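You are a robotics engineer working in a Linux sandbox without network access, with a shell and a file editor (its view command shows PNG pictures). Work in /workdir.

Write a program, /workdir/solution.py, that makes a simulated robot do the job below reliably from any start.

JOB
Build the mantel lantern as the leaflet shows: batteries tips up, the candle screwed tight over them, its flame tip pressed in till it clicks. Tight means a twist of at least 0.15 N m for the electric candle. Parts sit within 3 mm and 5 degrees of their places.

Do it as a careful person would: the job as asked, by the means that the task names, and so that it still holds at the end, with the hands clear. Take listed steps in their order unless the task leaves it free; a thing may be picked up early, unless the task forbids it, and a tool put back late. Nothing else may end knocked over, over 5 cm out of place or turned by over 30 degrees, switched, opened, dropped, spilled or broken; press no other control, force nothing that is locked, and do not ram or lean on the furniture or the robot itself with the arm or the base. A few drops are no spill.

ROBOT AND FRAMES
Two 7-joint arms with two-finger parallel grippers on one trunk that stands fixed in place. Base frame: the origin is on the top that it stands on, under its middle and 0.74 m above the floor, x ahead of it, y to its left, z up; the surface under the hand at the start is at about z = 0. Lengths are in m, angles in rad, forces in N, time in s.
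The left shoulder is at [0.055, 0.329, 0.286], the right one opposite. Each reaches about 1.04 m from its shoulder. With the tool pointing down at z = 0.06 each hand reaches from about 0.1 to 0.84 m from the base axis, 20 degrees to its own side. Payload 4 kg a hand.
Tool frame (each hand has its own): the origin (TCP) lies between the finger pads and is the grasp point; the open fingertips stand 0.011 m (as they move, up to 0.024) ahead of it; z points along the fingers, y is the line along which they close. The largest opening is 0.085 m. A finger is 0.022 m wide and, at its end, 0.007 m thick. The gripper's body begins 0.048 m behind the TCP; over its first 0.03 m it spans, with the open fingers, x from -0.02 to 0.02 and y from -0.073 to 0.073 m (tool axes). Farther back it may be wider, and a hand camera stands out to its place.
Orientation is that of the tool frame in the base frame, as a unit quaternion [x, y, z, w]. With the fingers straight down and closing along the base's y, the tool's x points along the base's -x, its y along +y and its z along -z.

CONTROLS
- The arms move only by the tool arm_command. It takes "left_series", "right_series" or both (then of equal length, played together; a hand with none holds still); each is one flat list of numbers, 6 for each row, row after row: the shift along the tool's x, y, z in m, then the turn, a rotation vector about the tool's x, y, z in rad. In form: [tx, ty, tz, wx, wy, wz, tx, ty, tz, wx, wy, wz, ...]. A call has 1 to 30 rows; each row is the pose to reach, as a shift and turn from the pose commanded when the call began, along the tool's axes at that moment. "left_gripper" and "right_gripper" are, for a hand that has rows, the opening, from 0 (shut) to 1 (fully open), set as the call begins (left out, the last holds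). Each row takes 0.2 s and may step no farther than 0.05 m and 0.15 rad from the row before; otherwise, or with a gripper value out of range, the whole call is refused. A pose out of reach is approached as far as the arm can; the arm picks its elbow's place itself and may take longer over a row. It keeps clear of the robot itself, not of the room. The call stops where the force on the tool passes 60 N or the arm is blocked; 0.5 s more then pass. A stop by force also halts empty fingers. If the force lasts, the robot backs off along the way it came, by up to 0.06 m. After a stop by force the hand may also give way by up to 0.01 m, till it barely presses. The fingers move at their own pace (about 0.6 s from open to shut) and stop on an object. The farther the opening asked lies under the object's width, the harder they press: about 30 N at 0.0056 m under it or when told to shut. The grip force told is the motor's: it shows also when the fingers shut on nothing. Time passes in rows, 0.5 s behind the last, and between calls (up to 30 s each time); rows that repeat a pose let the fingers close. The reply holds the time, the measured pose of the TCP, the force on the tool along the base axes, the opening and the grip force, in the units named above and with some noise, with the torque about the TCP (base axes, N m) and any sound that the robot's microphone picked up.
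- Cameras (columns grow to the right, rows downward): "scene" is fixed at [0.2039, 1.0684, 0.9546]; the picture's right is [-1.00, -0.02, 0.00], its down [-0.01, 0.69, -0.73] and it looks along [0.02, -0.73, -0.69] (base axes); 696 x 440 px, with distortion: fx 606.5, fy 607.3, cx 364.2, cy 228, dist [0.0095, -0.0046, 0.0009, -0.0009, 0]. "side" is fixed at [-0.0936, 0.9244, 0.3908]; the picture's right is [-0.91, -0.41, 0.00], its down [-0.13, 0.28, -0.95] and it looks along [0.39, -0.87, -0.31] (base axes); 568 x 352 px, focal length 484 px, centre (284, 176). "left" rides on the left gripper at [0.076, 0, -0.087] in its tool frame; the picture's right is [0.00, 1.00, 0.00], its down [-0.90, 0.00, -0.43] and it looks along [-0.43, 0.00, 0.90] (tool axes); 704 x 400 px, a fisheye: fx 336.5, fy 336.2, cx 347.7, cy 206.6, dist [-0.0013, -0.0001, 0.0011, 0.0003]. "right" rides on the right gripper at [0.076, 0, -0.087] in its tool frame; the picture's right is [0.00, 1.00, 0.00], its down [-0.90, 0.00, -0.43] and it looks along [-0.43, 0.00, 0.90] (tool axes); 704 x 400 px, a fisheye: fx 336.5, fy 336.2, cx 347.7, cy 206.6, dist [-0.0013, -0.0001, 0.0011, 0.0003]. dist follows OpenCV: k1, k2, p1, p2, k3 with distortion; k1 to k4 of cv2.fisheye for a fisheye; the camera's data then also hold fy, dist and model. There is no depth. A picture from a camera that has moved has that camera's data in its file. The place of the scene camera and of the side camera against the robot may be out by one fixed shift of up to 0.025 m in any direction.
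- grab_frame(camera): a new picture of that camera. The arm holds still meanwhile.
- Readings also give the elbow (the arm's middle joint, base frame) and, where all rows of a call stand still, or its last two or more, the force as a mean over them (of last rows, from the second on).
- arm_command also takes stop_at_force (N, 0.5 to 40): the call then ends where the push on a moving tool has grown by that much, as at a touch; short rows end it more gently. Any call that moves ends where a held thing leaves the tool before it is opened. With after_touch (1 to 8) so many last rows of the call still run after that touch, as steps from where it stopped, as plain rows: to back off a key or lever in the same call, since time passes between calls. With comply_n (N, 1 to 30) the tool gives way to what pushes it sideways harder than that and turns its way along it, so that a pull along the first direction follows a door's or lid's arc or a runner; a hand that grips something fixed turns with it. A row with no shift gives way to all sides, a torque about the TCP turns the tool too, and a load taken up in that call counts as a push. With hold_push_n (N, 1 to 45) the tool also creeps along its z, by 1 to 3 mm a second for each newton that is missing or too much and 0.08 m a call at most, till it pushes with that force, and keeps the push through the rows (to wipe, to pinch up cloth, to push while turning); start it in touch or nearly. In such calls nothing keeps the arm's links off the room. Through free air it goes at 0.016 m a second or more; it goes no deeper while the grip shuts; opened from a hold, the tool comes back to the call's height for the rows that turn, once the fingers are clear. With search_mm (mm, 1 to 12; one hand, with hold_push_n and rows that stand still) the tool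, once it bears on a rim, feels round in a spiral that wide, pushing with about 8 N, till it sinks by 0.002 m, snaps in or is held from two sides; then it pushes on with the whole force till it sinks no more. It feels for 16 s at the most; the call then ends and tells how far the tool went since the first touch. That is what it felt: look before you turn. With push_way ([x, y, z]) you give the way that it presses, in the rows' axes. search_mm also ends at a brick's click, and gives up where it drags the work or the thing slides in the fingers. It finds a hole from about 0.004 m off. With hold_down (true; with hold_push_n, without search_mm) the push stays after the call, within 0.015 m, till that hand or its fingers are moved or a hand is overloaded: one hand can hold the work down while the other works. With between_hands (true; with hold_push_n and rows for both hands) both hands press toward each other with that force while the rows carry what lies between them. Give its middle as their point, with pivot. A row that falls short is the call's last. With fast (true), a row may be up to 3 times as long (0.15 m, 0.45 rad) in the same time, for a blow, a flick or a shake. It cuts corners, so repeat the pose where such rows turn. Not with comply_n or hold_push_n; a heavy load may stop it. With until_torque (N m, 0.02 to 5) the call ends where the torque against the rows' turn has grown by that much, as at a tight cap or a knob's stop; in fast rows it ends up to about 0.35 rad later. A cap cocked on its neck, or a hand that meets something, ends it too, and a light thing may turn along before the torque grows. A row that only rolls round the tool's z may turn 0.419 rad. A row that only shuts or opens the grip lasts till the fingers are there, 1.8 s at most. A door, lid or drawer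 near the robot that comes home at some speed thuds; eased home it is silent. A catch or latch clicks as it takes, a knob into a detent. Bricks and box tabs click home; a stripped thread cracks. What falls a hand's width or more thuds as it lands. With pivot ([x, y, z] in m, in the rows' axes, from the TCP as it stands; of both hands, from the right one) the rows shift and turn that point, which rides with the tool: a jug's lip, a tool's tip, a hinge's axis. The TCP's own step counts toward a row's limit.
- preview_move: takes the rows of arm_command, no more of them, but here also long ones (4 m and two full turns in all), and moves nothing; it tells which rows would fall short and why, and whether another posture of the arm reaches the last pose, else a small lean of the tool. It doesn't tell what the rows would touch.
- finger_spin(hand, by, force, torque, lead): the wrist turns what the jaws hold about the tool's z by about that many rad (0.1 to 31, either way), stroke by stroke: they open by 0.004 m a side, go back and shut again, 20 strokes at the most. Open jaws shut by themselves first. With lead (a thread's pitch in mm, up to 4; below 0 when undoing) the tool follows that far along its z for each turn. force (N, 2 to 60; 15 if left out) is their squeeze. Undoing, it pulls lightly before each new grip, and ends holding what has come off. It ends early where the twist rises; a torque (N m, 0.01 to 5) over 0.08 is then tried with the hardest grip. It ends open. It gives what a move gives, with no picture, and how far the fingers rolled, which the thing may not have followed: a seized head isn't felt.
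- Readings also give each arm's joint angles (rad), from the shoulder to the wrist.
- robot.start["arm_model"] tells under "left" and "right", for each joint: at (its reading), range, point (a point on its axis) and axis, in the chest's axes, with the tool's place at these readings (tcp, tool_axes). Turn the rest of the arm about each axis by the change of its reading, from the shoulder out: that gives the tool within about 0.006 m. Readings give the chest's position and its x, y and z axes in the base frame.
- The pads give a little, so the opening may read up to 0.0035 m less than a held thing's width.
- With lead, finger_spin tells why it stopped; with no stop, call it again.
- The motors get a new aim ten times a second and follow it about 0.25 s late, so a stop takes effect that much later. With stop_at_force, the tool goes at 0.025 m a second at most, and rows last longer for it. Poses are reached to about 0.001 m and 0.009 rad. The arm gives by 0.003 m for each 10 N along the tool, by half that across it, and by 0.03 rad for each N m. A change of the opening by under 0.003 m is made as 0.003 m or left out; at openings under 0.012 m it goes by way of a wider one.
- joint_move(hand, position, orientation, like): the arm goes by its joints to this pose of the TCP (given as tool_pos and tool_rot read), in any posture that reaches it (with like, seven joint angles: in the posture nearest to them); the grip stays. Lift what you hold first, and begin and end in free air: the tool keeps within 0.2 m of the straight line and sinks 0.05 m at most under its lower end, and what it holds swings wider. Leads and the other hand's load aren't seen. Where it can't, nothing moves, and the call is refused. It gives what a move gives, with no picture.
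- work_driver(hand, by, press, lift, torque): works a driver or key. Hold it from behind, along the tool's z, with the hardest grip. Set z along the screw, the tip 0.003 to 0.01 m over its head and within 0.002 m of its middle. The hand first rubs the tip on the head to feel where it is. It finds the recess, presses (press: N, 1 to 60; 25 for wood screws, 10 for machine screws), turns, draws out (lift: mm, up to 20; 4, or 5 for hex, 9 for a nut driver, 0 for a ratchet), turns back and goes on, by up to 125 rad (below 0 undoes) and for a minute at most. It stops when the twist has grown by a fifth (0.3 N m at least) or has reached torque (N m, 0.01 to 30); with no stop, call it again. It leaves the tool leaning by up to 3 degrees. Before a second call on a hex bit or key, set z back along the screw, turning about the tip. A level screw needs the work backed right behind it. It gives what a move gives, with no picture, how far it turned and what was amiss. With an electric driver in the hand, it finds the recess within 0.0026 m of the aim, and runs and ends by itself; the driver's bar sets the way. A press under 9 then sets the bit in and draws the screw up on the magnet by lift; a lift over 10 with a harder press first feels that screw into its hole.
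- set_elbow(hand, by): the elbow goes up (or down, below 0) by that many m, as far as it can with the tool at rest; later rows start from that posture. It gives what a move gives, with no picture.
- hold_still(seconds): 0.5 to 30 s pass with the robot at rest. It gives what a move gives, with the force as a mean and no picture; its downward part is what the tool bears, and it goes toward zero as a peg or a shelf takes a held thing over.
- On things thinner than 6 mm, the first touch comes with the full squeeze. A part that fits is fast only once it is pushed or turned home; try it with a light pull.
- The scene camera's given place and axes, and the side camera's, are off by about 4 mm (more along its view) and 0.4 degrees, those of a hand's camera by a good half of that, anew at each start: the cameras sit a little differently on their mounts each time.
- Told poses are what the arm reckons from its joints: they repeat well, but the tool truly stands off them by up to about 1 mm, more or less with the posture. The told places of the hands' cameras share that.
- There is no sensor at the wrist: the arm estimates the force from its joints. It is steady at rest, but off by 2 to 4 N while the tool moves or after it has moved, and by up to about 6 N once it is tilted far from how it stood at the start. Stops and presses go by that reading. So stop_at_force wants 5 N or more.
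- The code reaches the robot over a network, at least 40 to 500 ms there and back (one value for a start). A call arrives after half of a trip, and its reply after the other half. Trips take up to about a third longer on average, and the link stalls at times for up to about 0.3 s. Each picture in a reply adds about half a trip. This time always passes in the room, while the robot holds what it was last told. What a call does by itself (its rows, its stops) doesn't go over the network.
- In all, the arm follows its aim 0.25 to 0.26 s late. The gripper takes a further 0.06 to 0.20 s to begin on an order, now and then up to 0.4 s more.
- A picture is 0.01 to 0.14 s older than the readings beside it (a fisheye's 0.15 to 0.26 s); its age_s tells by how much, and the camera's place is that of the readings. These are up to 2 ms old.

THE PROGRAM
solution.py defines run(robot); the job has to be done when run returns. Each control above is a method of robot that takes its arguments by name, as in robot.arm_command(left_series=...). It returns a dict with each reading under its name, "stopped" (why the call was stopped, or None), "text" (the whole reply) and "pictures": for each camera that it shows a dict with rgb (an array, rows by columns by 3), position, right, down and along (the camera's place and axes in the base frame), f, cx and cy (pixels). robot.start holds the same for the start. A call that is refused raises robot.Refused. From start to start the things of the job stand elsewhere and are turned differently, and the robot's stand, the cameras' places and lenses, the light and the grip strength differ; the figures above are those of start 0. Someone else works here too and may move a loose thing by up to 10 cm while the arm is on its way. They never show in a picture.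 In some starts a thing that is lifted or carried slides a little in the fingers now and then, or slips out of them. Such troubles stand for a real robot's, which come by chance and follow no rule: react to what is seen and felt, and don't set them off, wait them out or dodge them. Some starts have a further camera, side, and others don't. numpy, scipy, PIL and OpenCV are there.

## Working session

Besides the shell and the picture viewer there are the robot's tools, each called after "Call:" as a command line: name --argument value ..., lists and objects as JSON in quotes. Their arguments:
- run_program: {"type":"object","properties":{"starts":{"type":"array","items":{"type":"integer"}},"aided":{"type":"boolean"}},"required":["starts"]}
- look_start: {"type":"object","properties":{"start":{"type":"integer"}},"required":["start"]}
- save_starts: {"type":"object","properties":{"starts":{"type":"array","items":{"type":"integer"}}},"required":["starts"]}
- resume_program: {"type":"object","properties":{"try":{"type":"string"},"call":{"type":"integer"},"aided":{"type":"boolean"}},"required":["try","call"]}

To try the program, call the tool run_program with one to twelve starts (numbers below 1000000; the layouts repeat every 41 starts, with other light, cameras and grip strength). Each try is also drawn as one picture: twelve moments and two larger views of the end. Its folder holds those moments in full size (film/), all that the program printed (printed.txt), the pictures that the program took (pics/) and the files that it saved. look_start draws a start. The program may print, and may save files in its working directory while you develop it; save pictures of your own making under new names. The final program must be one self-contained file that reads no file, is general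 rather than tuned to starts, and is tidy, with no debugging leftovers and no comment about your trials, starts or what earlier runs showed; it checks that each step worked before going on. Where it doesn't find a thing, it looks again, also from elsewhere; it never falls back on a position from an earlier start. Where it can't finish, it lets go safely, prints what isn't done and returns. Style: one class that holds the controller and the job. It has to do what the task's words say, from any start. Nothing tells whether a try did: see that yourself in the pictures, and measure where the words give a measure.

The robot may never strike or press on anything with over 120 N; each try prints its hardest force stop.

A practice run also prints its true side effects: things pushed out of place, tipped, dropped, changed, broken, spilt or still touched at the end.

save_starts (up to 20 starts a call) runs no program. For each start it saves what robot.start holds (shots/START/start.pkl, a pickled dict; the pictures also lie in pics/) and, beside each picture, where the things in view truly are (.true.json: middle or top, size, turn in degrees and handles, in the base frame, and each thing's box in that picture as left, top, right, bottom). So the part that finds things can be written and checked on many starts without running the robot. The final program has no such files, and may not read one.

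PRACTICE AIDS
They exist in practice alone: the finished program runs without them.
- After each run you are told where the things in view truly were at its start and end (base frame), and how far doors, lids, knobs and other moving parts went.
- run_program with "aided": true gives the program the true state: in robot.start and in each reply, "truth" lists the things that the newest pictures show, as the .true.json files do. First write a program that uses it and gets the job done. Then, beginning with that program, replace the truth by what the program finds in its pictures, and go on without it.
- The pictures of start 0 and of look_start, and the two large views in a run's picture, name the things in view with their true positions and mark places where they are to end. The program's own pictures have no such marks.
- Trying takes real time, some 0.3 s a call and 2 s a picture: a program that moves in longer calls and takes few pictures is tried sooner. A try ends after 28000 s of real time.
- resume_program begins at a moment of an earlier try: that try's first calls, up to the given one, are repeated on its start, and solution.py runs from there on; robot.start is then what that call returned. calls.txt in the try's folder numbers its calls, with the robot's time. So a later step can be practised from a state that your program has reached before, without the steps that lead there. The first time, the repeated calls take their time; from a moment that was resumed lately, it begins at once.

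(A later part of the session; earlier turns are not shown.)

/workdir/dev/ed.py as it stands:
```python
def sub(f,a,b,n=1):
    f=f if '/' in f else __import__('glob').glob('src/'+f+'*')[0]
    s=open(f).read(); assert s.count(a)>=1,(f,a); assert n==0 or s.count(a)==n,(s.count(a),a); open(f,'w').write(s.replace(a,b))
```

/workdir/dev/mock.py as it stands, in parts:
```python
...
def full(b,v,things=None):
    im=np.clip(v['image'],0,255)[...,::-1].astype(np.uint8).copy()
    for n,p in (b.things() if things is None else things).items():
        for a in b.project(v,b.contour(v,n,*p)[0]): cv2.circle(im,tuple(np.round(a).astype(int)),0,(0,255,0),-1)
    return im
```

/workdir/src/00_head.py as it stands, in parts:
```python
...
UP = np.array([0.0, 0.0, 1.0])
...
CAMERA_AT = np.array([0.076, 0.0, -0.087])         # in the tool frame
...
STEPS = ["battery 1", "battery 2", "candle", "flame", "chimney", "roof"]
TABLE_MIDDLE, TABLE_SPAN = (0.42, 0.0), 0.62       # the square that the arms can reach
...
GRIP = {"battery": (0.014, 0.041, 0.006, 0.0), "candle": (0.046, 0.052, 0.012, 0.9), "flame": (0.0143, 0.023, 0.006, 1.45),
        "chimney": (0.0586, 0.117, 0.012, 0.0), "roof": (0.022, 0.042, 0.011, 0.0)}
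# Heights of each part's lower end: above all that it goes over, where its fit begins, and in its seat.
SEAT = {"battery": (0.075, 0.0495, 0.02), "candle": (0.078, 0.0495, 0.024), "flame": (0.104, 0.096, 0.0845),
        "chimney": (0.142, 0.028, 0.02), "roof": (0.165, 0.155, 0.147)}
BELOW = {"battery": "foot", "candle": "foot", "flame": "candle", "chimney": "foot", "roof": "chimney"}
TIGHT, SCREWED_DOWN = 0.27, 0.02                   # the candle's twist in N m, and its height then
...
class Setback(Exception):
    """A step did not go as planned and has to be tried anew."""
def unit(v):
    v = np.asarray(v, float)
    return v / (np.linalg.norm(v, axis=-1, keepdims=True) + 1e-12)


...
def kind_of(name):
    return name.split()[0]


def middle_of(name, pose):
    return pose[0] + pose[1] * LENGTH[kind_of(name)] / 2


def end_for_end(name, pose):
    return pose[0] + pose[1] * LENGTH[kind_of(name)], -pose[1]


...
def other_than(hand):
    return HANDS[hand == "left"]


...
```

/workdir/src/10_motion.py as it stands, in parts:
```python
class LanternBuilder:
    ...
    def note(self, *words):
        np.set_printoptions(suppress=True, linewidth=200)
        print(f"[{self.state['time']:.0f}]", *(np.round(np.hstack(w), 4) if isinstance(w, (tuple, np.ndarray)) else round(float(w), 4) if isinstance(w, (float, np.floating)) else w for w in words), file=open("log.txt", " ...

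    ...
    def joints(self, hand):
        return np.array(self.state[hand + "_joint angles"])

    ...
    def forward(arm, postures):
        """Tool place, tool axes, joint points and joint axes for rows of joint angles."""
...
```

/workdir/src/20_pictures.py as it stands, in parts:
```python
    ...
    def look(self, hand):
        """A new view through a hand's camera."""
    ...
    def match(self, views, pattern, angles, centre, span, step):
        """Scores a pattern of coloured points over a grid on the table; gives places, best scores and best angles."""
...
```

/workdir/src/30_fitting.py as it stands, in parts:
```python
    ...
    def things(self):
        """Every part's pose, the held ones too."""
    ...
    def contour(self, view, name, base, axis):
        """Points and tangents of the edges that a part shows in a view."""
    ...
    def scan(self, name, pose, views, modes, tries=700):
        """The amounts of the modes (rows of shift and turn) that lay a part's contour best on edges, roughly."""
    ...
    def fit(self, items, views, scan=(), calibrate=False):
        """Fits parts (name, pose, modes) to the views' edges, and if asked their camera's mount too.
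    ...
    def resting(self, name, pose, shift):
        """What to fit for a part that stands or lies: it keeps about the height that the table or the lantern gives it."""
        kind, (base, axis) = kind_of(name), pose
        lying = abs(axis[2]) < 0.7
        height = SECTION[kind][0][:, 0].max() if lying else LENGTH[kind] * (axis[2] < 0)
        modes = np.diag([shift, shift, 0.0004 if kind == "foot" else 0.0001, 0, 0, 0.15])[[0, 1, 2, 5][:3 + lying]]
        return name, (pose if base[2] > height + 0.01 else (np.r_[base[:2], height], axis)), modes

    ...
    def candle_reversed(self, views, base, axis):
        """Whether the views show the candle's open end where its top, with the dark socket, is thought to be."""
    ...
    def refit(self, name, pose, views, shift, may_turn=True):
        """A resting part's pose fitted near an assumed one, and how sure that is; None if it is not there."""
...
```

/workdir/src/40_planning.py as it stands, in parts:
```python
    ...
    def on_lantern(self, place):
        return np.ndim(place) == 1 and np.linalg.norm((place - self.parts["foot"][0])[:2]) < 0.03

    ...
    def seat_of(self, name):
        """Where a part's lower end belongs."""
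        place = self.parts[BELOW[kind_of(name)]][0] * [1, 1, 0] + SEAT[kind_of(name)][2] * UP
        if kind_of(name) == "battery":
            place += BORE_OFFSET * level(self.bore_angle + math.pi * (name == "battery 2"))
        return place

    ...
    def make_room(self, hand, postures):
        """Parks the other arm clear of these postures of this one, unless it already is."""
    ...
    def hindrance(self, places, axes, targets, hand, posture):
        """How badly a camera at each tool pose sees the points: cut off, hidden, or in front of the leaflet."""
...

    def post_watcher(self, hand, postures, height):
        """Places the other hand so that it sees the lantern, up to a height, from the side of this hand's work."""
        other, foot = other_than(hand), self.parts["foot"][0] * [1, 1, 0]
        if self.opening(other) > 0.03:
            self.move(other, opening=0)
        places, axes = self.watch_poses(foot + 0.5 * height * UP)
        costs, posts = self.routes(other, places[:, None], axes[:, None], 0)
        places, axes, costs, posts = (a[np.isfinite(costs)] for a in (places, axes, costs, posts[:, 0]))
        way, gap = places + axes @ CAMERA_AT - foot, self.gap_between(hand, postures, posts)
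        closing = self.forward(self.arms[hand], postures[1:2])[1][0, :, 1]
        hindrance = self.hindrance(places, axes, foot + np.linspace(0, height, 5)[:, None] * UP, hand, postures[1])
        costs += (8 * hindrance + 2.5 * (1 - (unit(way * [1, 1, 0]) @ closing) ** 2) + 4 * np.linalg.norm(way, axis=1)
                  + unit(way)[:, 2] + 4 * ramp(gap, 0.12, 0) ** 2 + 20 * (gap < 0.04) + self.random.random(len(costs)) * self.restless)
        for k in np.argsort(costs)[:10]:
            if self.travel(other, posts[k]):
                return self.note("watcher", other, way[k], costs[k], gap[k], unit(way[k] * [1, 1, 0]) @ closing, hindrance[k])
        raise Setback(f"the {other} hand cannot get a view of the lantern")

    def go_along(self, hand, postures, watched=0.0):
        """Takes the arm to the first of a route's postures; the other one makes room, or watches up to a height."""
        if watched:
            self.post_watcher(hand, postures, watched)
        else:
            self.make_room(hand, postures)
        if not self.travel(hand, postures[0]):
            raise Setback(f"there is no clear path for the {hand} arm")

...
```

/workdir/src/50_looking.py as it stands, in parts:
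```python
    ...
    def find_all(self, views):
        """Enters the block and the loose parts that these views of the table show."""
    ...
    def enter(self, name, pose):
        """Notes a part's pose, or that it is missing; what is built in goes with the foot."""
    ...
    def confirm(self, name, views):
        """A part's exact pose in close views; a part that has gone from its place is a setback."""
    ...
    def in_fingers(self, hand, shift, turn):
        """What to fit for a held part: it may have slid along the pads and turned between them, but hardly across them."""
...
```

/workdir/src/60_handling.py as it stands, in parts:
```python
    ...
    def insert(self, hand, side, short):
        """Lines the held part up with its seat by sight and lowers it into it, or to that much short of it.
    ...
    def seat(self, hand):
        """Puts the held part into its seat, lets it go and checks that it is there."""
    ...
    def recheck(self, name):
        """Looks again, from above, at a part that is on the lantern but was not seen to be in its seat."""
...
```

```bash
cd /workdir && cat src/50_looking.py
```

```text
    # ------------------------------------------------------------------ looking round

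    def look_round(self, hand, place):
        """Three views from above a place, each to another side."""
        outward = math.atan2(*(place - self.arms[hand]["point"][1])[1::-1])
        sides = level(outward + np.array([[-2.1, 0, 2.1], [2.1, 0, -2.1]]))
        places, axes = self.go_to_best(hand, np.tile(place, (2, 3, 1)), hand_axes(UP, sides, np.zeros((2, 3))))
        views = []
        for turn in axes:
            self.move(hand, place, turn, opening=0)
            views.append(self.look(hand))
        return views

    def survey(self):
        """The first look at the whole table: the room, then the parts."""
        views = [self.read_picture(hand, self.state["pictures"][hand]) for hand in HANDS if hand in self.state["pictures"]]
        stations = {hand: np.array([0.4, 0.2 * sign, 0.37]) for hand, sign in zip(HANDS, (1, -1))}
        for hand in HANDS:
            self.move(hand, np.r_[self.pose(hand)[0][:2], 0.37])
        for hand in sorted(HANDS, key=lambda hand: np.linalg.norm(self.pose(hand)[0] - stations[other_than(hand)])):
            views += self.look_round(hand, stations[hand])
        self.room = {}
        back = self.find_leaflet(views)
        for view in views * ("leaflet" in self.room):
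            self.cover_leaflet(view)
        self.find_boards(views, back)
        self.missing = dict.fromkeys(["foot"] + STEPS)
        self.find_all(views)

    def find_all(self, views):
        """Enters the block and the loose parts that these views of the table show."""
        self.find_block(views, TABLE_MIDDLE, TABLE_SPAN)
        held = [load[0] for load in self.held.values() if load]
        for name in ["foot"] + STEPS[::-1]:
            if name in self.missing and name not in held:
                self.enter(name, self.locate(name, views, TABLE_MIDDLE, TABLE_SPAN, 0.004))
        due = next(name for name in STEPS + [None] if name not in self.seated)
        if due in self.missing and due not in held and self.bores_known and "foot" not in self.missing:
            fitted = self.refit(due, (self.seat_of(due), UP), views, 0.002)
            self.enter(due, fitted and fitted[0])

    def notice_gone(self, view):
        """A loose part is missing if a view shows the bare table right through its place."""
        for name, (base, axis) in list(self.parts.items()):
            points = base + np.array([[0.3], [0.6], [0.9]]) * LENGTH[kind_of(name)] * axis
            index, shown = self.pixels(view, points, "plain")
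            near = np.linalg.norm(view["eye"] - base) < 0.3 + 6 * GRIP.get(kind_of(name), [0.04])[0]
            loose = name not in self.seated and (name != "foot" or not self.seated)
            if loose and near and shown.all() and view["colours"][index][:, WOOD].min() > 0.7:
                around = [self.pixels(view, points + 0.006 * way)[0] for way in (*view["axes"].T[:2], *-view["axes"].T[:2])]
                if min(view["colours"][index][:, FREE].min() for index in around) > 0.7:
                    self.note("gone", name)
                    self.missing[name] = base

    def enter(self, name, pose):
        """Notes a part's pose, or that it is missing; what is built in goes with the foot."""
        if pose is None:
            self.missing.setdefault(name, self.parts.get(name, [None])[0])
            return
        if name == "foot":
            shift = (pose[0] - self.parts.get(name, pose)[0]) * [1, 1, 0]
            for other in self.seated:
                self.parts[other] = self.parts[other][0] + shift, self.parts[other][1]
            if np.linalg.norm(shift) > 0.007:
                self.bores_known = False
        self.missing.pop(name, None)
        self.parts[name] = pose

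    def search(self, name):
        """Looks for a part from more and more places till it is found."""
        stations = [(0.4, 0.2), (0.4, -0.2), (0.6, 0.1), (0.6, -0.15), (0.28, 0.05), (0.3, -0.05), (0.42, 0.4), (0.42, -0.4)]
        if self.missing[name] is not None:
            stations.insert(0, np.clip(self.missing[name][:2], (0.3, -0.35), (0.6, 0.35)))
        views = []
        for x, y in stations:
            hand = HANDS[int(y < 0)]
            try:
                place = np.array([x, y, 0.35]) + self.random.normal(0, 0.01, 3)
                views = views[-6:] + self.look_round(other_than(hand) if self.held[hand] else hand, place)
            except Setback:
                continue
            self.find_all(views)
            if name not in self.missing:
                return
        raise Setback(f"the {name} is nowhere to be seen")

    def confirm(self, name, views):
        """A part's exact pose in close views; a part that has gone from its place is a setback."""
        before = self.parts[name]
        fitted = self.refit(name, before, views, 0.004)
        middle = middle_of(name, before)
        pose = fitted[0] if fitted else self.locate(name, views, middle, 0.13, 0.002)
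        self.enter(name, pose)
        if pose is None or np.linalg.norm(middle_of(name, pose) - middle) > 0.012 or pose[1] @ before[1] < 0.96:
            raise Setback(f"the {name} is not where it was")
        return pose

    def find_bores(self, views):
        """The angle from the holder's middle to the first battery's bore, by the dark discs of the empty ones."""
        angles, spokes = np.radians(np.arange(-5, 365, 0.5)), level(np.arange(24) * math.pi / 12)
        base, score = self.parts["foot"][0] + BORE_TOP * UP, np.zeros(len(angles))
        for view, sign in itertools.product(views, (-1,) if "battery 1" in self.seated else (-1, 1)):
            middles = base + sign * BORE_OFFSET * level(angles)[:, None]
            inner, outer = (self.sample(view["light"], self.project(view, middles + (BORE_RADIUS + k) * spokes))
                            for k in (-0.001, 0.001))
            score += np.clip(outer - inner, -0.2, 0.8).sum(1)
        return angles[np.convolve(score, np.hanning(9), "same").argmax()]

    def calibrate(self, hand):
        """Finds how the hand's camera sits, from views of the foot with the hand rolled to several sides."""
        leans, angles = (a.ravel() for a in np.meshgrid([0, 0.35, 0.7], np.radians(np.arange(0, 360, 20))))
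        stops = ((0.24, 0), (0.11, 0), (0.11, 1), (0.11, 2), (0.24, 2))
        first = hand_axes(UP, level(angles), leans)
        places = np.stack([self.parts["foot"][0] + 0.02 * UP - far * first[:, :, 2] for far, _ in stops], 1)
        axes = np.stack([first @ turned(roll * math.pi / 2 * UP) for _, roll in stops], 1)
        self.move(hand, opening=0.06)
        views = []
        for place, turn in zip(*self.go_to_best(hand, places, axes, 2 * leans)):
            self.reach(hand, place, turn, within=0.01)
            views.append(self.look(hand))
            if len(views) == 1:
                self.confirm("foot", views)
        pose = self.fit([self.resting("foot", self.parts["foot"], 0.005)], views, ["foot"], calibrate=True)[0][0]
        strengths = [self.strength(view, *(a[None] for a in self.contour(view, "foot", *pose))).mean() for view in views]
        self.note("calibrated", hand, self.mount[hand], pose, np.array(strengths))
        if min(strengths) < 0.45:
            self.mount[hand] = np.zeros(6)
            raise Setback("the views of the foot do not agree")
        self.calibrated.add(hand)
        self.enter("foot", pose)
        self.bore_angle, self.bores_known = self.find_bores(views), True
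        self.note("bores", math.degrees(self.bore_angle))
        if "battery 1" in self.seated:
            self.parts["battery 1"] = self.seat_of("battery 1"), UP

    def in_fingers(self, hand, shift, turn):
        """What to fit for a held part: it may have slid along the pads and turned between them, but hardly across them."""
        (name, base, axis), (place, axes) = self.held[hand], self.pose(hand)
        pose = place + axes @ (base * [1, 0, 1]), axes @ unit(axis * [1, 0, 1])
        lever, tipping = middle_of(name, pose) - place - 0.015 * axes[:, 2], np.cross(axes[:, 1], pose[1])
        return name, pose, np.array([np.r_[shift * axes[:, 0], 0, 0, 0], np.r_[shift * axes[:, 2], 0, 0, 0],
                                     turn * np.r_[np.cross(axes[:, 1], lever), axes[:, 1]], np.r_[0.0004 * axes[:, 1], 0, 0, 0],
                                     (0.02 if name == "flame" else 0.003) * np.r_[np.cross(tipping, lever), tipping]])

    def look_twice(self, hand, name):
        """A part of the lantern through the other hand's camera and this one's, the first view shifted to agree."""
        views = [self.look(other_than(hand)), self.look(hand)]
        fits = [self.fit([self.resting(name, self.parts[name], 0.003)], [view], [name])[0] for view in views]
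        (watched, _), (own, _) = fits
        shown = [strength > 0.52 and len(self.contour(view, name, *pose)[0]) > 35 for view, (pose, strength) in zip(views, fits)]
        self.note("register", name, own[0] - watched[0], *(f"{s:.2f}/{len(self.contour(v, name, *p)[0])}" for v, (p, s) in zip(views, fits)))
        if all(shown) and np.linalg.norm(own[0] - watched[0]) < 0.008:
            views[0]["eye"] += own[0] - watched[0]
            self.enter(name, own)
        else:
            self.confirm("foot", views)
        return views

    def measure(self, hand):
        """Fits the held part and what it goes onto in the same two views; gives the place of its seat."""
        name = self.held[hand][0]
        below = BELOW[kind_of(name)]
        views, (place, axes) = self.look_twice(hand, below), self.pose(hand)
        target, before = self.resting(below, self.parts[below], 0.001), self.things()[name]
        firm = self.fit([target, self.in_fingers(hand, 0.001, 0.02)], views)
        slid = self.fit([target, self.in_fingers(hand, 0.005, 0.1)], views, [name])
        (under, _), ((base, axis), _) = slid if slid[1][1] > firm[1][1] + 0.025 else firm
        self.note("measure", name, (base - before[0]) @ axes, axis @ axes, firm[1][1], slid[1][1], under[0], firm[0][1])
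        if name == "candle" and self.candle_reversed(views, base, axis):
            base, axis = end_for_end(name, (base, axis))
        self.held[hand] = name, (base - place) @ axes, axis @ axes
        self.enter(below, under)
        if np.linalg.norm(base - before[0]) > 0.008 or axis @ before[1] < 0.99:
            raise Setback(f"the {name} does not sit in the fingers as it did")
        return self.seat_of(name)

    def inspect(self, hand, name):
        """Measures a part that should stand upright in its seat; gives its height."""
        below = BELOW[kind_of(name)]
        views = self.look_twice(hand, below)
        assumed = np.r_[self.seat_of(name)[:2], self.parts[name][0][2]], UP
        target, modes = self.resting(below, self.parts[below], 0.001), np.diag([0.001, 0.001, 0.002, 0.01, 0.01, 0])[:5]
        near = self.fit([target, (name, assumed, modes)], views)
        far = self.fit([target, (name, assumed, 3 * modes)], views, [name])
        (under, _), (pose, strength) = far if far[1][1] > near[1][1] + 0.03 else near
        self.enter(below, under)
        self.note("inspect", name, pose[0] - self.seat_of(name), pose[1], near[1][1], far[1][1])
        self.enter(name, pose if strength > 0.35 else None)
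        if name in self.missing or np.linalg.norm((middle_of(name, pose) - self.seat_of(name))[:2]) > 0.0035 or pose[1][2] < 0.995:
            self.seated = [other for other in self.seated if other != name]
            raise Setback(f"the {name} does not stand in its seat")
        self.parts[name] = np.r_[middle_of(name, pose)[:2], assumed[0][2]], UP
        return pose[0][2]
```

```bash
cd /workdir && cat src/60_handling.py
```

```text
    # ------------------------------------------------------------------ handling

    def pick(self, hand, load, side, postures):
        """Takes a resting part, looking at it twice on the way."""
        name, width = load[0], width_of(load)
        self.move(hand, opening=width + PLAY)
        self.go_along(hand, postures)
        for _ in range(2):
            base, axis = self.confirm(name, [self.look(hand)])
            place, axes = self.tool_poses(load, base, axis, side)
            self.reach(hand, place - 0.028 * axes[:, 2], axes, within=0.0008)
        thin = GRIP[kind_of(name)][0] < 0.02 and abs(axis[2]) < 0.7      # the fingers then feel for the table
        self.move(hand, place - 0.004 * thin * UP, axes, step=0.002 if thin else 0.004, stop_at_force=6)
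        self.note("grasp", self.pose(hand)[0] - place)
        if np.linalg.norm(self.pose(hand)[0] - place) > 0.005:
            raise Setback(f"the fingers met something on their way to the {name}")
        if thin:
            self.move(hand, self.pose(hand)[0] + 0.0012 * UP)
        self.move(hand, opening=width - PLAY)
        if not width - 0.005 < self.opening(hand) < width + 0.004:
            self.move(hand, opening=width + PLAY)
            raise Setback(f"the fingers did not close on the {name}")
        place, axes = self.pose(hand)
        own_base = (base - place) @ axes * [1, 0, 1] + load[1] * [0, 1, 0]
        self.held[hand] = name, own_base, unit(axis @ axes * [1, 0, 1]) if width == GRIP[kind_of(name)][0] else load[2]
        del self.parts[name]
        self.move(hand, place + self.lift_from(name, base, axes), step=0.015)

    def lower(self, hand, height, step, force):
        """Lowers the load's base to a height, or till it bears on something; gives the height it got to."""
        name = self.held[hand][0]
        drop = self.things()[name][0][2] - height
        reply = self.move(hand, self.pose(hand)[0] - drop * UP, step=step, stop_at_force=force)
        self.note("lower", name, height, self.things()[name][0], reply["stopped"], np.array(self.state[hand + "_force"]))
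        return self.things()[name][0][2]

    def let_go(self, hand):
        load = self.held[hand]
        self.parts[load[0]], self.held[hand] = self.things()[load[0]], None
        self.move(hand, opening=width_of(load) + 0.007)
        place, axes = self.pose(hand)
        self.move(hand, place + 0.05 * unit(UP - 2 * axes[:, 2]), step=0.015)

    def put_down(self, hand, spots=None):
        """Lays or stands the held part on a free spot of the table."""
        name, _, own_axis = load = self.held[hand]
        spots = spots or self.free_spots(name, name not in ("chimney", "roof") and own_axis[2] > -0.85)
        cost, postures, base, axis, side = self.best_spot(hand, load, spots)
        self.note("put down", name, cost, base, axis)
        if not np.isfinite(cost):
            raise Setback(f"there is no place to put the {name} down")
        self.go_along(hand, postures)
        self.reach(hand, *self.tool_poses(load, base + 0.015 * UP, axis, side))
        self.lower(hand, base[2] - 0.004, 0.002, 5)
        self.move(hand, self.pose(hand)[0] + 0.0005 * UP)
        self.let_go(hand)
        self.parts[name] = base, axis

    def shift_block(self, name):
        """Slides the parts block 3 cm away from a part that lies against it."""
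        (place, angle), middle = self.block, middle_of(name, self.parts[name])
        shifts = 0.03 * level(angle + np.arange(4) * math.pi / 2)
        outline = np.array([(x, y, 0.01) for x in np.linspace(-0.075, 0.075, 7) for y in (-0.025, 0.025)]) @ turned(angle * UP).T
        normals, offsets = self.room["block"]
        costs = [10 * ramp(self.gaps(place + shift + outline, 0, [name, "block"]).min(), 0.005, -0.005)
                 - 100 * min((normals @ (middle - shift) - offsets).max(), 0.035) for shift in shifts]
        shift = shifts[np.argmin(costs)]
        along, way = (a.ravel() for a in np.meshgrid((-0.03, 0, 0.03), (angle, angle + math.pi)))
        grips = place + along[:, None] * level(angle) + (self.finger_reach(0.05) + 0.005) * UP
        places = np.stack([grips + 0.05 * UP, grips, grips + shift, grips + shift + 0.05 * UP], 1)
        axes = np.repeat(hand_axes(UP, level(way), np.zeros(len(way)))[:, None], 4, 1)
        hand, (above, grip, moved, clear), axes = self.go_with_either(places, axes, 0.075, 10 * np.abs(along), ["block"])
        self.move(hand, grip, axes[0], step=0.004, stop_at_force=6)
        if np.linalg.norm(self.pose(hand)[0] - grip) > 0.005:
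            raise Setback("the fingers met something on their way to the block")
        self.move(hand, opening=0.044)
        self.block_shifted = True
        self.move(hand, moved, step=0.004, stop_at_force=12)
        self.enter_block((place + self.pose(hand)[0] - grip)[:2], angle)
        self.move(hand, opening=0.065)
        self.move(hand, clear)

    def insert(self, hand, side, short):
        """Lines the held part up with its seat by sight and lowers it into it, or to that much short of it.

        Where it bears on the rim, it is tried to either side along the watching camera's view, which shows that least."""
        name, misses = self.held[hand][0], 0
        _, entry, depth = SEAT[kind_of(name)]
        for _ in range(11):
            seat = self.measure(hand)
            sight = unit((seat - self.pose(other_than(hand))[0]) * [1, 1, 0])
            seat += 0.0007 * (misses // 2) * (-1) ** misses * sight
            base = self.things()[name][0]
            self.reach(hand, *self.tool_poses(self.held[hand], np.r_[seat[:2], max(base[2], entry + 0.002)], UP, side), within=0.0003)
            if base[2] > entry + 0.009:
                if self.lower(hand, entry + 0.004, 0.004, 7) > entry + 0.007:
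                    self.move(hand, self.pose(hand)[0] + 0.004 * UP)
            elif np.linalg.norm((seat - base)[:2]) < 0.0025:
                goal = depth + short - 0.002 * (not short)
                height = self.lower(hand, max(entry - 0.007, goal), 0.0012, 7)
                if goal + 0.001 < height < entry - 0.004:
                    height = self.lower(hand, goal - 0.001 * (not short), 0.003, 10 + 2 * misses)
                if height < depth + short + (0.006 if kind_of(name) == "battery" else 0.0025):
                    return
                misses += 1
                self.move(hand, self.pose(hand)[0] + max(entry + 0.004 - height, 0.003) * UP, step=0.005)
        self.bores_known = False
        raise Setback(f"the {name} did not go into its seat")

    def seat(self, hand):
        """Puts the held part into its seat, lets it go and checks that it is there."""
        name = self.held[hand][0]
        cost, postures, side, short = self.best_seating(hand, self.held[hand])
        if not np.isfinite(cost):
            self.put_down(hand)
            raise Setback(f"the {name} cannot be seated from this grip")
        self.go_along(hand, postures, SEAT[kind_of(name)][0] + 0.03)
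        self.insert(hand, side, short)
        self.let_go(hand)
        self.accept(hand, name)

    def accept(self, hand, name):
        """Counts a part as built in if the two cameras show it down in its seat."""
        loose = 0.002 * (name == "flame")
        self.parts[name] = self.seat_of(name) + loose * UP, UP
        height = self.inspect(hand, name)
        if height > self.seat_of(name)[2] + 2 * loose + 0.003:
            self.parts[name][0][2] = height
            raise Setback(f"the {name} is not down in its seat")
        self.seated.append(name)

    def recheck(self, name):
        """Looks again, from above, at a part that is on the lantern but was not seen to be in its seat."""
        top = self.parts[name][0][2] + LENGTH[kind_of(name)]
        hand, _ = self.above(name, (top + 0.08,), 0.06)
        with contextlib.suppress(Setback):
            self.accept(hand, name)
        if name in self.missing:
            raise Setback(f"the {name} is not on the lantern")

    def above(self, name, heights, opening, rolls=()):
        """Takes an empty hand, pointing down, above a built-in part; gives the hand and its axes."""
        stops = [(height, 0) for height in heights] + [(heights[-1], roll) for roll in rolls]
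        first = hand_axes(UP, level(np.radians(np.arange(0, 360, 15))), np.zeros(24))
        places = np.tile([self.parts[name][0] * [1, 1, 0] + height * UP for height, _ in stops], (24, 1, 1))
        axes = np.stack([first @ turned(roll * UP) for _, roll in stops], 1)
        hand, _, axes = self.go_with_either(places, axes, opening, ignore=self.seated, watched=heights[-1])
        return hand, axes[0]

    def tighten(self):
        """Screws the candle down till the twist is well over what counts as tight."""
        hand, axes = self.above("candle", (0.16, 0.095), 0.066, (1.5, 3.0, 4.5))
        self.inspect(hand, "candle")
        place = self.parts["candle"][0] * [1, 1, 0]
        self.reach(hand, place + 0.13 * UP, axes, within=0.0006)
        if self.move(hand, place + 0.095 * UP, axes, step=0.005, stop_at_force=7)["stopped"]:
            raise Setback("the fingers met something on their way round the candle")
        reply = self.send("finger_spin", hand=hand, by=16, force=15, torque=TIGHT, lead=2)
        self.note("spin", reply["fingers rolled"], reply["strokes"], self.pose(hand)[0], self.joints(hand)[6])
        self.move(hand, opening=0.06)
        self.move(hand, self.pose(hand)[0] + 0.06 * UP)
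        self.parts["candle"] = place + 0.021 * UP, UP
        height = self.inspect(hand, "candle")
        if "rose to the torque" not in (reply["stopped"] or "") or height > SCREWED_DOWN + 0.002:
            raise Setback("the candle is not yet tight")
        self.parts["candle"] = self.parts["candle"][0] * [1, 1, 0] + SCREWED_DOWN * UP, UP

    def press_flame(self):
        """Presses the flame tip with one fingertip, harder and harder till it clicks."""
        hand, axes = self.above("flame", (0.2, 0.15), 0.0)
        self.inspect(hand, "flame")
        home = self.seat_of("flame") + (LENGTH["flame"] + self.finger_reach(0)) * UP + 0.003 * axes[:, 1]
        self.reach(hand, home + 0.015 * UP, axes, within=0.0005)
        for past in (0.004, 0.007, 0.01, 0.013, 0.016):       # the arm gives by 3 mm for each 10 N
            reply = self.move(hand, home - past * UP, axes, step=0.0012, stop_at_force=40)
            self.note("press", past, self.pose(hand)[0] - home, self.state[hand + "_force"], reply.get("heard"))
            if reply.get("heard") or reply["stopped"] or self.state[hand + "_force"][2] > 45:
                break
        left = self.pose(hand)[0][2] - home[2]
        self.move(hand, self.pose(hand)[0] + 0.05 * UP)
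        self.parts["flame"] = self.seat_of("flame"), UP
        if self.inspect(hand, "flame") > SEAT["flame"][2] + 0.004 or abs(left) > 0.003:
            raise Setback("the flame tip is not pressed home")
```

```bash
cd /workdir && ls; cat dev/lg.sh; ls runs 2>/dev/null | tail -20; grep -h "inspect" */02[0-2]_start*/log.txt 2>/dev/null | head -5; find . -name log.txt | tail -15
```

```text
__pycache__
build.sh
dev
pics
runs
shots
solution.py
src
start0
summ.py
v
# dev/lg.sh RUN_startN [from-pattern [to-pattern]] : the log without the chatter
awk -v a="${2:-plan }" -v b="${3:-NEVERMATCH}" '$0~a{on=1} on{print} on&&$0~b{exit}' $(ls -d runs/$1* | head -1)/log.txt | sed 's/stopped in row \([0-9]*\).*tool got/STOP\1/; s/  */ /g; s/\[ /[/g; s/ \]/]/g; s/ -\?0\. -\?0\. 1\.\]/]/; s/\([ [-]\)0\./\1./g' | awk '/\] view /{printf "v%s ",$3; next} /refit foot/{if(!ENVIRON["F"])next} {print}' | cut -c1-230
015_start7
015_start8
015_start9
016_start4
017_start4
018_start4
019_start4
020_start4
021_start0
021_start1
021_start2
021_start3
021_start5
021_start6
022_start0
022_start1
022_start2
022_start5
022_start7
022_start8
[150] inspect battery 1 [ 0.0007 -0.0008 -0.0003] [-0.0106  0.014   0.9998] 0.7651 0.7646
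[210] inspect battery 2 [-0.0004  0.0003 -0.0005] [0.005  0.0041 1.    ] 0.6533 0.6541
[310] inspect candle [ 0.0001  0.0001 -0.001 ] [-0.0017 -0.0026  1.    ] 0.7495 0.7496
[324] inspect candle [-0.0003 -0.0001 -0.0011] [0.0044 0.0034 1.    ] 0.7501 0.7506
[391] inspect candle [ 0.0001  0.0003 -0.0048] [0.0008 0.004  1.    ] 0.7585 0.7586
./runs/022_start5/log.txt
./runs/021_start5/log.txt
./runs/018_start4/log.txt
./runs/020_start4/log.txt
./runs/022_start7/log.txt
./runs/017_start4/log.txt
./runs/022_start1/log.txt
./runs/021_start6/log.txt
./runs/021_start1/log.txt
./runs/022_start2/log.txt
./runs/021_start2/log.txt
./runs/021_start3/log.txt
./runs/021_start0/log.txt
./runs/019_start4/log.txt
./runs/022_start0/log.txt
```

```bash
cd /workdir && for k in battery flame chimney roof; do echo == $k; grep -h "inspect $k" runs/02[0-2]_start*/log.txt | sed 's/\[ */[/g; s/  */ /g' | awk '{for(i=1;i<=NF;i++) if($i~/\]$/ && i>2){printf "%s/%s ", $i, $(NF-1); break}}'; echo; done; echo; for k in "battery" candle flame chimney roof; do echo == $k; grep -h "measure $k" runs/02[0-2]_start*/log.txt | python3 -c "
import sys,re
out=[]
for l in sys.stdin:
    m=re.findall(r'\] ([0-9.]+) ([0-9.]+) \[',l)
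    if m: out.append('%.2f/%.2f'%tuple(map(float,m[0])))
print(' '.join(out))"; done
```

```text
== battery
-0.0003]/0.7651 -0.0005]/0.6533 -0.0004]/0.7418 -0.0004]/0.7482 -0.0004]/0.7205 -0.0003]/0.674 -0.0006]/0.7464 -0.0005]/0.5959 -0.0003]/0.7435 -0.0006]/0.6496 -0.0005]/0.6506 -0.0003]/0.7118 -0.0012]/0.6712 -0.0007]/0.713 -0.0003]/0.7275 -0.0002]/0.7211 -0.0007]/0.6843 -0.0006]/0.7477 -0.0007]/0.7773 -0.0005]/0.6802 -0.0003]/0.7064 -0.0006]/0.7226 -0.0006]/0.7543 -0.0004]/0.6401 -0.0004]/0.6103 
== flame
0.0012]/0.7407 -0.0003]/0.7253 -0.0015]/0.7348 0.0008]/0.7475 -0.0003]/0.755 -0.0002]/0.7496 ]/0.7342 -0.0008]/0.7139 0.0005]/0.7745 -0.0008]/0.7573 -0.0013]/0.768 0.0019]/0.751 0.0021]/0.7146 0.0002]/0.7088 0.0013]/0.7335 0.0005]/0.7742 -0.0004]/0.7839 0.0014]/0.7725 0.0012]/0.7383 0.0001]/0.7482 0.0008]/0.7757 0.0004]/0.7758 -0.0004]/0.7804 0.0011]/0.7571 0.0012]/0.7337 0.0004]/0.7364 0.0012]/0.7427 0.0002]/0.7346 -0.0004]/0.7422 
== chimney
-0.0011]/0.6805 -0.0014]/0.6648 -0.0018]/0.5996 -0.0012]/0.7004 -0.0019]/0.6406 ]/0.6764 -0.0009]/0.6468 -0.0008]/0.6186 
== roof
-0.0012]/0.692 0.0001]/0.6865 -0.0017]/0.6881 0.0003]/0.6966 0.0003]/0.7293 -0.0022]/0.7101 -0.0013]/0.6713 -0.0012]/0.6682 

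== battery
0.72/0.72 0.71/0.66 0.76/0.76 0.69/0.69 0.68/0.67 0.68/0.67 0.76/0.76 0.74/0.74 0.69/0.70 0.71/0.71 0.71/0.71 0.73/0.74 0.72/0.72 0.72/0.72 0.70/0.70 0.72/0.72 0.71/0.71 0.72/0.72 0.71/0.71 0.70/0.71 0.75/0.77 0.73/0.75 0.77/0.77 0.76/0.76 0.75/0.72 0.75/0.75 0.64/0.68 0.66/0.66 0.65/0.65 0.64/0.64 0.67/0.67 0.65/0.66 0.63/0.63 0.73/0.73 0.67/0.63 0.68/0.68 0.67/0.68 0.71/0.69 0.71/0.73 0.67/0.75 0.68/0.67 0.61/0.68 0.70/0.65 0.73/0.69 0.73/0.72 0.71/0.71 0.75/0.75 0.71/0.71 0.81/0.80 0.79/0.79 0.81/0.74 0.80/0.80 0.81/0.80 0.81/0.78 0.71/0.72 0.67/0.67 0.69/0.69 0.62/0.62 0.72/0.72 0.68/0.67 0.72/0.72 0.66/0.65 0.74/0.74 0.69/0.68 0.75/0.75 0.73/0.71 0.67/0.67 0.70/0.70 0.71/0.71 0.71/0.72 0.70/0.70 0.71/0.71 0.72/0.72 0.69/0.67 0.70/0.70 0.73/0.74 0.74/0.74 0.80/0.80 0.79/0.78 0.72/0.73 0.69/0.68 0.75/0.75 0.69/0.68 0.73/0.73 0.72/0.72 0.70/0.70 0.72/0.71 0.72/0.72 0.65/0.63 0.68/0.69 0.66/0.68
== candle
0.71/0.75 0.75/0.69 0.67/0.68 0.73/0.73 0.45/0.76 0.78/0.78 0.79/0.79 0.72/0.72 0.74/0.74 0.74/0.74 0.76/0.76 0.79/0.78 0.79/0.79 0.79/0.79 0.73/0.79 0.75/0.69 0.74/0.69 0.58/0.69 0.71/0.71 0.70/0.70 0.71/0.71 0.71/0.71 0.71/0.71 0.71/0.71 0.71/0.71 0.79/0.79 0.73/0.73 0.75/0.69 0.53/0.68 0.70/0.68 0.74/0.68 0.75/0.71 0.51/0.73 0.74/0.74 0.54/0.72 0.71/0.71 0.74/0.54 0.77/0.77 0.76/0.76 0.72/0.72 0.73/0.73 0.76/0.76 0.72/0.72
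== flame
0.65/0.66 0.66/0.66 0.50/0.64 0.74/0.74 0.68/0.67 0.72/0.73 0.71/0.69 0.71/0.71 0.64/0.71 0.66/0.59 0.70/0.68 0.66/0.56 0.71/0.72 0.71/0.71 0.74/0.74 0.70/0.70 0.64/0.70 0.65/0.61
== chimney
0.38/0.57 0.55/0.55 0.68/0.68 0.59/0.62 0.65/0.65 0.46/0.47 0.61/0.61 0.65/0.65 0.68/0.68 0.40/0.40 0.46/0.46 0.45/0.46 0.46/0.45 0.46/0.45 0.45/0.44 0.44/0.45 0.45/0.45 0.45/0.45 0.45/0.46 0.45/0.45 0.38/0.38 0.45/0.46 0.46/0.45 0.45/0.44 0.45/0.45 0.44/0.44 0.45/0.46 0.45/0.46 0.44/0.44 0.44/0.44 0.45/0.45 0.38/0.37 0.45/0.47 0.44/0.45 0.44/0.46 0.45/0.44 0.45/0.45 0.45/0.45 0.44/0.45 0.43/0.45 0.44/0.45 0.44/0.46 0.38/0.38 0.44/0.46 0.44/0.45 0.43/0.45 0.44/0.45 0.43/0.44 0.43/0.45 0.44/0.45 0.43/0.44 0.44/0.44 0.44/0.46 0.40/0.40 0.49/0.49 0.48/0.49 0.48/0.48 0.48/0.48 0.47/0.47 0.48/0.47 0.48/0.48 0.48/0.48 0.48/0.47 0.49/0.49 0.38/0.40 0.45/0.45 0.45/0.46 0.45/0.46 0.45/0.43 0.45/0.45 0.45/0.44 0.45/0.45 0.45/0.44 0.45/0.45 0.45/0.45 0.38/0.40 0.45/0.44 0.45/0.45 0.45/0.44 0.45/0.44 0.45/0.45 0.45/0.44 0.45/0.44 0.45/0.46 0.44/0.45 0.45/0.46 0.31/0.39 0.56/0.56 0.65/0.65 0.62/0.62 0.67/0.67 0.63/0.62 0.66/0.66 0.50/0.53 0.60/0.60
== roof
0.71/0.71 0.66/0.67 0.70/0.69 0.70/0.70 0.74/0.74 0.72/0.72 0.72/0.71 0.71/0.71 0.75/0.75 0.70/0.70 0.71/0.61 0.70/0.71 0.71/0.71 0.71/0.71 0.66/0.66 0.67/0.68
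```

```bash
cd /workdir && for d in runs/02[0-2]_start*; do echo $d $(grep "\] lower " $d/log.txt | python3 -c "
import sys,re,collections
c=collections.OrderedDict()
for l in sys.stdin:
    n=re.match(r'\[\d+\] lower (\w+( \d)?) ',l).group(1)
    c[n]=c.get(n,0)+1
print(dict(c))"); done; cat dev/m2.py
```

```text
runs/020_start4 {'battery 1': 3, 'battery 2': 3, 'candle': 3, 'flame': 2, 'chimney': 3, 'roof': 3}
runs/021_start0 {'battery 1': 3, 'battery 2': 3, 'candle': 3, 'flame': 2, 'chimney': 3, 'roof': 3}
runs/021_start1 {'battery 1': 12, 'battery 2': 29}
runs/021_start2 {'battery 1': 3, 'battery 2': 6, 'candle': 4}
runs/021_start3 {'battery 1': 3, 'battery 2': 3, 'candle': 4, 'flame': 2, 'chimney': 3, 'roof': 3}
runs/021_start5 {'battery 1': 3, 'battery 2': 3, 'candle': 4}
runs/021_start6 {'battery 1': 3, 'battery 2': 3, 'candle': 3, 'flame': 3, 'chimney': 3, 'roof': 3}
runs/022_start0 {'battery 1': 3}
runs/022_start1 {'battery 1': 6, 'battery 2': 3, 'candle': 18, 'flame': 2, 'chimney': 77}
runs/022_start2 {'battery 1': 3, 'battery 2': 3, 'candle': 3, 'flame': 2, 'chimney': 3, 'roof': 3}
runs/022_start5 {'battery 1': 3, 'battery 2': 3, 'candle': 4, 'flame': 2, 'chimney': 3, 'roof': 3}
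runs/022_start7 {'battery 1': 3, 'battery 2': 3, 'candle': 4, 'flame': 2, 'chimney': 3, 'roof': 3}
runs/022_start8 {'battery 1': 3, 'battery 2': 3, 'candle': 3, 'flame': 2, 'chimney': 3, 'roof': 3}
# replay measure pairs with the present code; prints base-seat offset (new) next to the old belief
from mock import *
from solution import *
run=sys.argv[1]; held=None
for k in map(int,sys.argv[2:]):
    b,w=replay(run,k); b,o=replay(run,k+1); h=o['hand']; name=b.held[h][0]
    nxt=pickle.load(open(sorted(glob.glob(f'runs/{run}*'),key=len)[0]+f'/view_{k+2:03d}.pkl','rb'))
    if held: b.held[h]=held
    out=[]; b.note=lambda *a:out.append(a); V=[w,o]; b.look=lambda hand:V.pop(0)
    try: seat=b.measure(h)
    except Setback as e: print(e); continue
    held=b.held[h]; m=[a for a in out if a[0]=='measure'][0]
    print(k,'base-seat',(b.things()[name][0]-seat),'slide',m[2],'axis',m[3],np.round(m[4:6],2))
```

```bash
cd /workdir && cat > /tmp/e1.py <<'EOF'
import sys; sys.path.insert(0,'dev')
from ed import sub
# constants
sub('00','''        "chimney": (0.0586, 0.117, 0.012, 0.0), "roof"''','''        "chimney": (0.0586, 0.114, 0.012, 0.0), "roof"''')
sub('00','''"roof": (0.165, 0.155, 0.147)}
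''','''"roof": (0.165, 0.155, 0.146)}
PROUD = {"battery": 0.022, "flame": 0.008, "roof": 0.006}      # how high these may stand and still be pressed home
''')
# planning: watcher
sub('40','''    def post_watcher(self, hand, postures, height):
        """Places the other hand so that it sees the lantern, up to a height, from the side of this hand's work."""
        other, foot = other_than(hand), self.parts["foot"][0] * [1, 1, 0]
''','''    def post_watcher(self, hand, postures, height, anew=False):
        """Places the other hand so that it sees the lantern, up to a height; tells whether it got there.

        It looks along the line on which this hand closes or, placed anew, square to its present view."""
        other, foot = other_than(hand), self.parts["foot"][0] * [1, 1, 0]
        wished = self.forward(self.arms[hand], postures[1:2])[1][0, :, 1]
        if anew:
            wished = unit(np.cross(self.pose(other)[0] + self.pose(other)[1] @ CAMERA_AT - foot, UP))
''')
sub('40','''        closing = self.forward(self.arms[hand], postures[1:2])[1][0, :, 1]
''','')
sub('40','''        costs += (8 * hindrance + 2.5 * (1 - (unit(way * [1, 1, 0]) @ closing) ** 2) + 4 * np.linalg.norm(way, axis=1)
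''','''        costs += (8 * hindrance + (6 if anew else 2.5) * (1 - (unit(way * [1, 1, 0]) @ wished) ** 2) + 4 * np.linalg.norm(way, axis=1)
''')
sub('40','''                return self.note("watcher", other, way[k], costs[k], gap[k], unit(way[k] * [1, 1, 0]) @ closing, hindrance[k])
        raise Setback(f"the {other} hand cannot get a view of the lantern")
''','''                self.note("watcher", other, way[k], costs[k], gap[k], unit(way[k] * [1, 1, 0]) @ wished, hindrance[k])
                return True
        return False
''')
sub('40','''        if watched:
            self.post_watcher(hand, postures, watched)
        else:
            self.make_room(hand, postures)
''','''        if not watched:
            self.make_room(hand, postures)
        elif not self.post_watcher(hand, postures, watched):
            raise Setback(f"the {other_than(hand)} hand cannot get a view of the lantern")
''')
# looking
sub('50','''        due = next(name for name in STEPS + [None] if name not in self.seated)
        if due in self.missing and due not in held and self.bores_known and "foot" not in self.missing:
            fitted = self.refit(due, (self.seat_of(due), UP), views, 0.002)
            self.enter(due, fitted and fitted[0])
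''','')
sub('50','''        """Looks for a part from more and more places till it is found."""
        stations = [(0.4, 0.2), (0.4, -0.2), (0.6, 0.1), (0.6, -0.15), (0.28, 0.05), (0.3, -0.05), (0.42, 0.4), (0.42, -0.4)]
        if self.missing[name] is not None:
            stations.insert(0, np.clip(self.missing[name][:2], (0.3, -0.35), (0.6, 0.35)))
        views = []
''','''        """Looks for a part from more and more places till it is found; one lost over the lantern may be in its seat."""
        stations = [(0.4, 0.2), (0.4, -0.2), (0.6, 0.1), (0.6, -0.15), (0.28, 0.05), (0.3, -0.05), (0.42, 0.4), (0.42, -0.4)]
        last, views = self.missing[name], []
        if last is not None:
            stations.insert(0, np.clip(last[:2] + 0.13 * unit(TABLE_MIDDLE - last[:2]), (0.3, -0.35), (0.6, 0.35)))
''')
sub('50','''            self.find_all(views)
            if name not in self.missing:
                return
        raise''','''            self.find_all(views)
            if name in self.missing and name != "foot" and self.bores_known and self.on_lantern(last):
                last, self.parts[name] = None, (self.seat_of(name), UP)
                with contextlib.suppress(Setback):
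                    self.recheck(name)
            if name not in self.missing:
                return
        raise''')
sub('50','''    def in_fingers(self, hand, shift, turn):
        """What to fit for a held part: it may have slid along the pads and turned between them, but hardly across them."""
        (name, base, axis), (place, axes) = self.held[hand], self.pose(hand)
        pose = place + axes @ (base * [1, 0, 1]), axes @ unit(axis * [1, 0, 1])
''','''    def in_fingers(self, hand, shift, turn, slide=0.0):
        """What to fit for a held part: it may have slid along the pads and turned between them, but hardly across them."""
        (name, base, axis), (place, axes) = self.held[hand], self.pose(hand)
        pose = place + axes @ (base * [1, 0, 1]) + slide, axes @ unit(axis * [1, 0, 1])
''')
s=open('src/50_looking.py').read()
s=s[:s.index('    def look_twice')]+'''    def look_jointly(self, hand, name, twice=False):
        """A part of the lantern through the other hand's camera, if asked from two sides, and through this one's.

        The other hand's views are shifted to agree on that part's place."""
        other = other_than(hand)
        views = [self.look(other)]
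        if twice and self.post_watcher(hand, np.array([self.joints(hand)] * 2), self.pose(hand)[0][2], anew=True):
            views.append(self.look(other))
        views.append(self.look(hand))
        places = []
        for view in views:
            pose, strength = self.fit([self.resting(name, self.parts[name], 0.003)], [view], [name])[0]
            shown = strength > 0.52 and len(self.contour(view, name, *pose)[0]) > 35
            places.append(pose[0] if shown else np.full(3, np.nan))
            self.note("register", name, view["hand"], pose[0] - self.parts[name][0], strength, len(self.contour(view, name, *pose)[0]))
        if any(np.linalg.norm(place - places[-1]) < 0.008 for place in places[:-1]):
            self.enter(name, (places[-1], UP))
        else:
            self.confirm("foot", views)
        for view, place in zip(views[:-1], places):
            if np.linalg.norm(self.parts[name][0] - place) < 0.008:
                view["eye"] += self.parts[name][0] - place
        return views

    def measure(self, hand, twice=False):
        """Fits the held part and what it goes onto in the same views; gives the place of its seat."""
        name = self.held[hand][0]
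        below = BELOW[kind_of(name)]
        views, (place, axes) = self.look_jointly(hand, below, twice), self.pose(hand)
        target, before = self.resting(below, self.parts[below], 0.001), self.things()[name]
        fits = [self.fit([target, self.in_fingers(hand, 0.001, 0.02)], views),
                self.fit([target, self.in_fingers(hand, 0.005, 0.1)], views, [name])]
        if max(fit[1][1] for fit in fits) < 0.58:
            _, pose, modes = self.in_fingers(hand, 0.012, 0)
            slide = self.scan(name, pose, views, modes[:2], 2000) @ modes[:2, :3]
            fits.append(self.fit([target, self.in_fingers(hand, 0.003, 0.1, slide)], views, [name]))
        (under, _), ((base, axis), _) = fits[np.argmax([fit[1][1] - 0.025 * k for k, fit in enumerate(fits)])]
        self.note("measure", name, (base - before[0]) @ axes, axis @ axes, *(fit[1][1] for fit in fits), under[0], fits[0][0][1])
        if name == "candle" and self.candle_reversed(views, base, axis):
            base, axis = end_for_end(name, (base, axis))
        self.held[hand] = name, (base - place) @ axes, axis @ axes
        self.enter(below, under)
        if np.linalg.norm(base - before[0]) > 0.008 or axis @ before[1] < 0.99:
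            raise Setback(f"the {name} does not sit in the fingers as it did")
        return self.seat_of(name)

    def inspect(self, hand, name, least=0.4):
        """Measures a part that should stand upright in its seat, with edges at least this strong; gives its height."""
        def stands(pose):
            return np.linalg.norm((middle_of(name, pose) - self.seat_of(name))[:2]) < 0.0035 and pose[1][2] > 0.995

        below = BELOW[kind_of(name)]
        views = self.look_jointly(hand, below)
        assumed = np.r_[self.seat_of(name)[:2], self.parts[name][0][2]], UP
        target, modes = self.resting(below, self.parts[below], 0.001), np.diag([0.001, 0.001, 0.002, 0.01, 0.01, 0])[:5]
        near = self.fit([target, (name, assumed, modes)], views)
        far = self.fit([target, (name, assumed, 3 * modes)], views, [name])
        credible = stands(far[1][0]) or near[1][1] < 0.56 and kind_of(name) != "battery"       # not the battery beside it
        (under, _), (pose, strength) = far if credible and far[1][1] > near[1][1] + 0.03 else near
        self.enter(below, under)
        self.note("inspect", name, pose[0] - self.seat_of(name), pose[1], near[1][1], far[1][1])
        self.enter(name, pose if strength > least else None)
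        if strength <= least or not stands(pose):
            self.seated = [other for other in self.seated if other != name]
            raise Setback(f"the {name} does not stand in its seat")
        self.parts[name] = np.r_[middle_of(name, pose)[:2], assumed[0][2]], UP
        return pose[0][2]
'''
open('src/50_looking.py','w').write(s)
EOF
python3 /tmp/e1.py && grep -n "look_twice\|press_flame" -r src dev/*.py
```

```text
src/60_handling.py:169:    def press_flame(self):
src/70_job.py:41:            self.press_flame()
```

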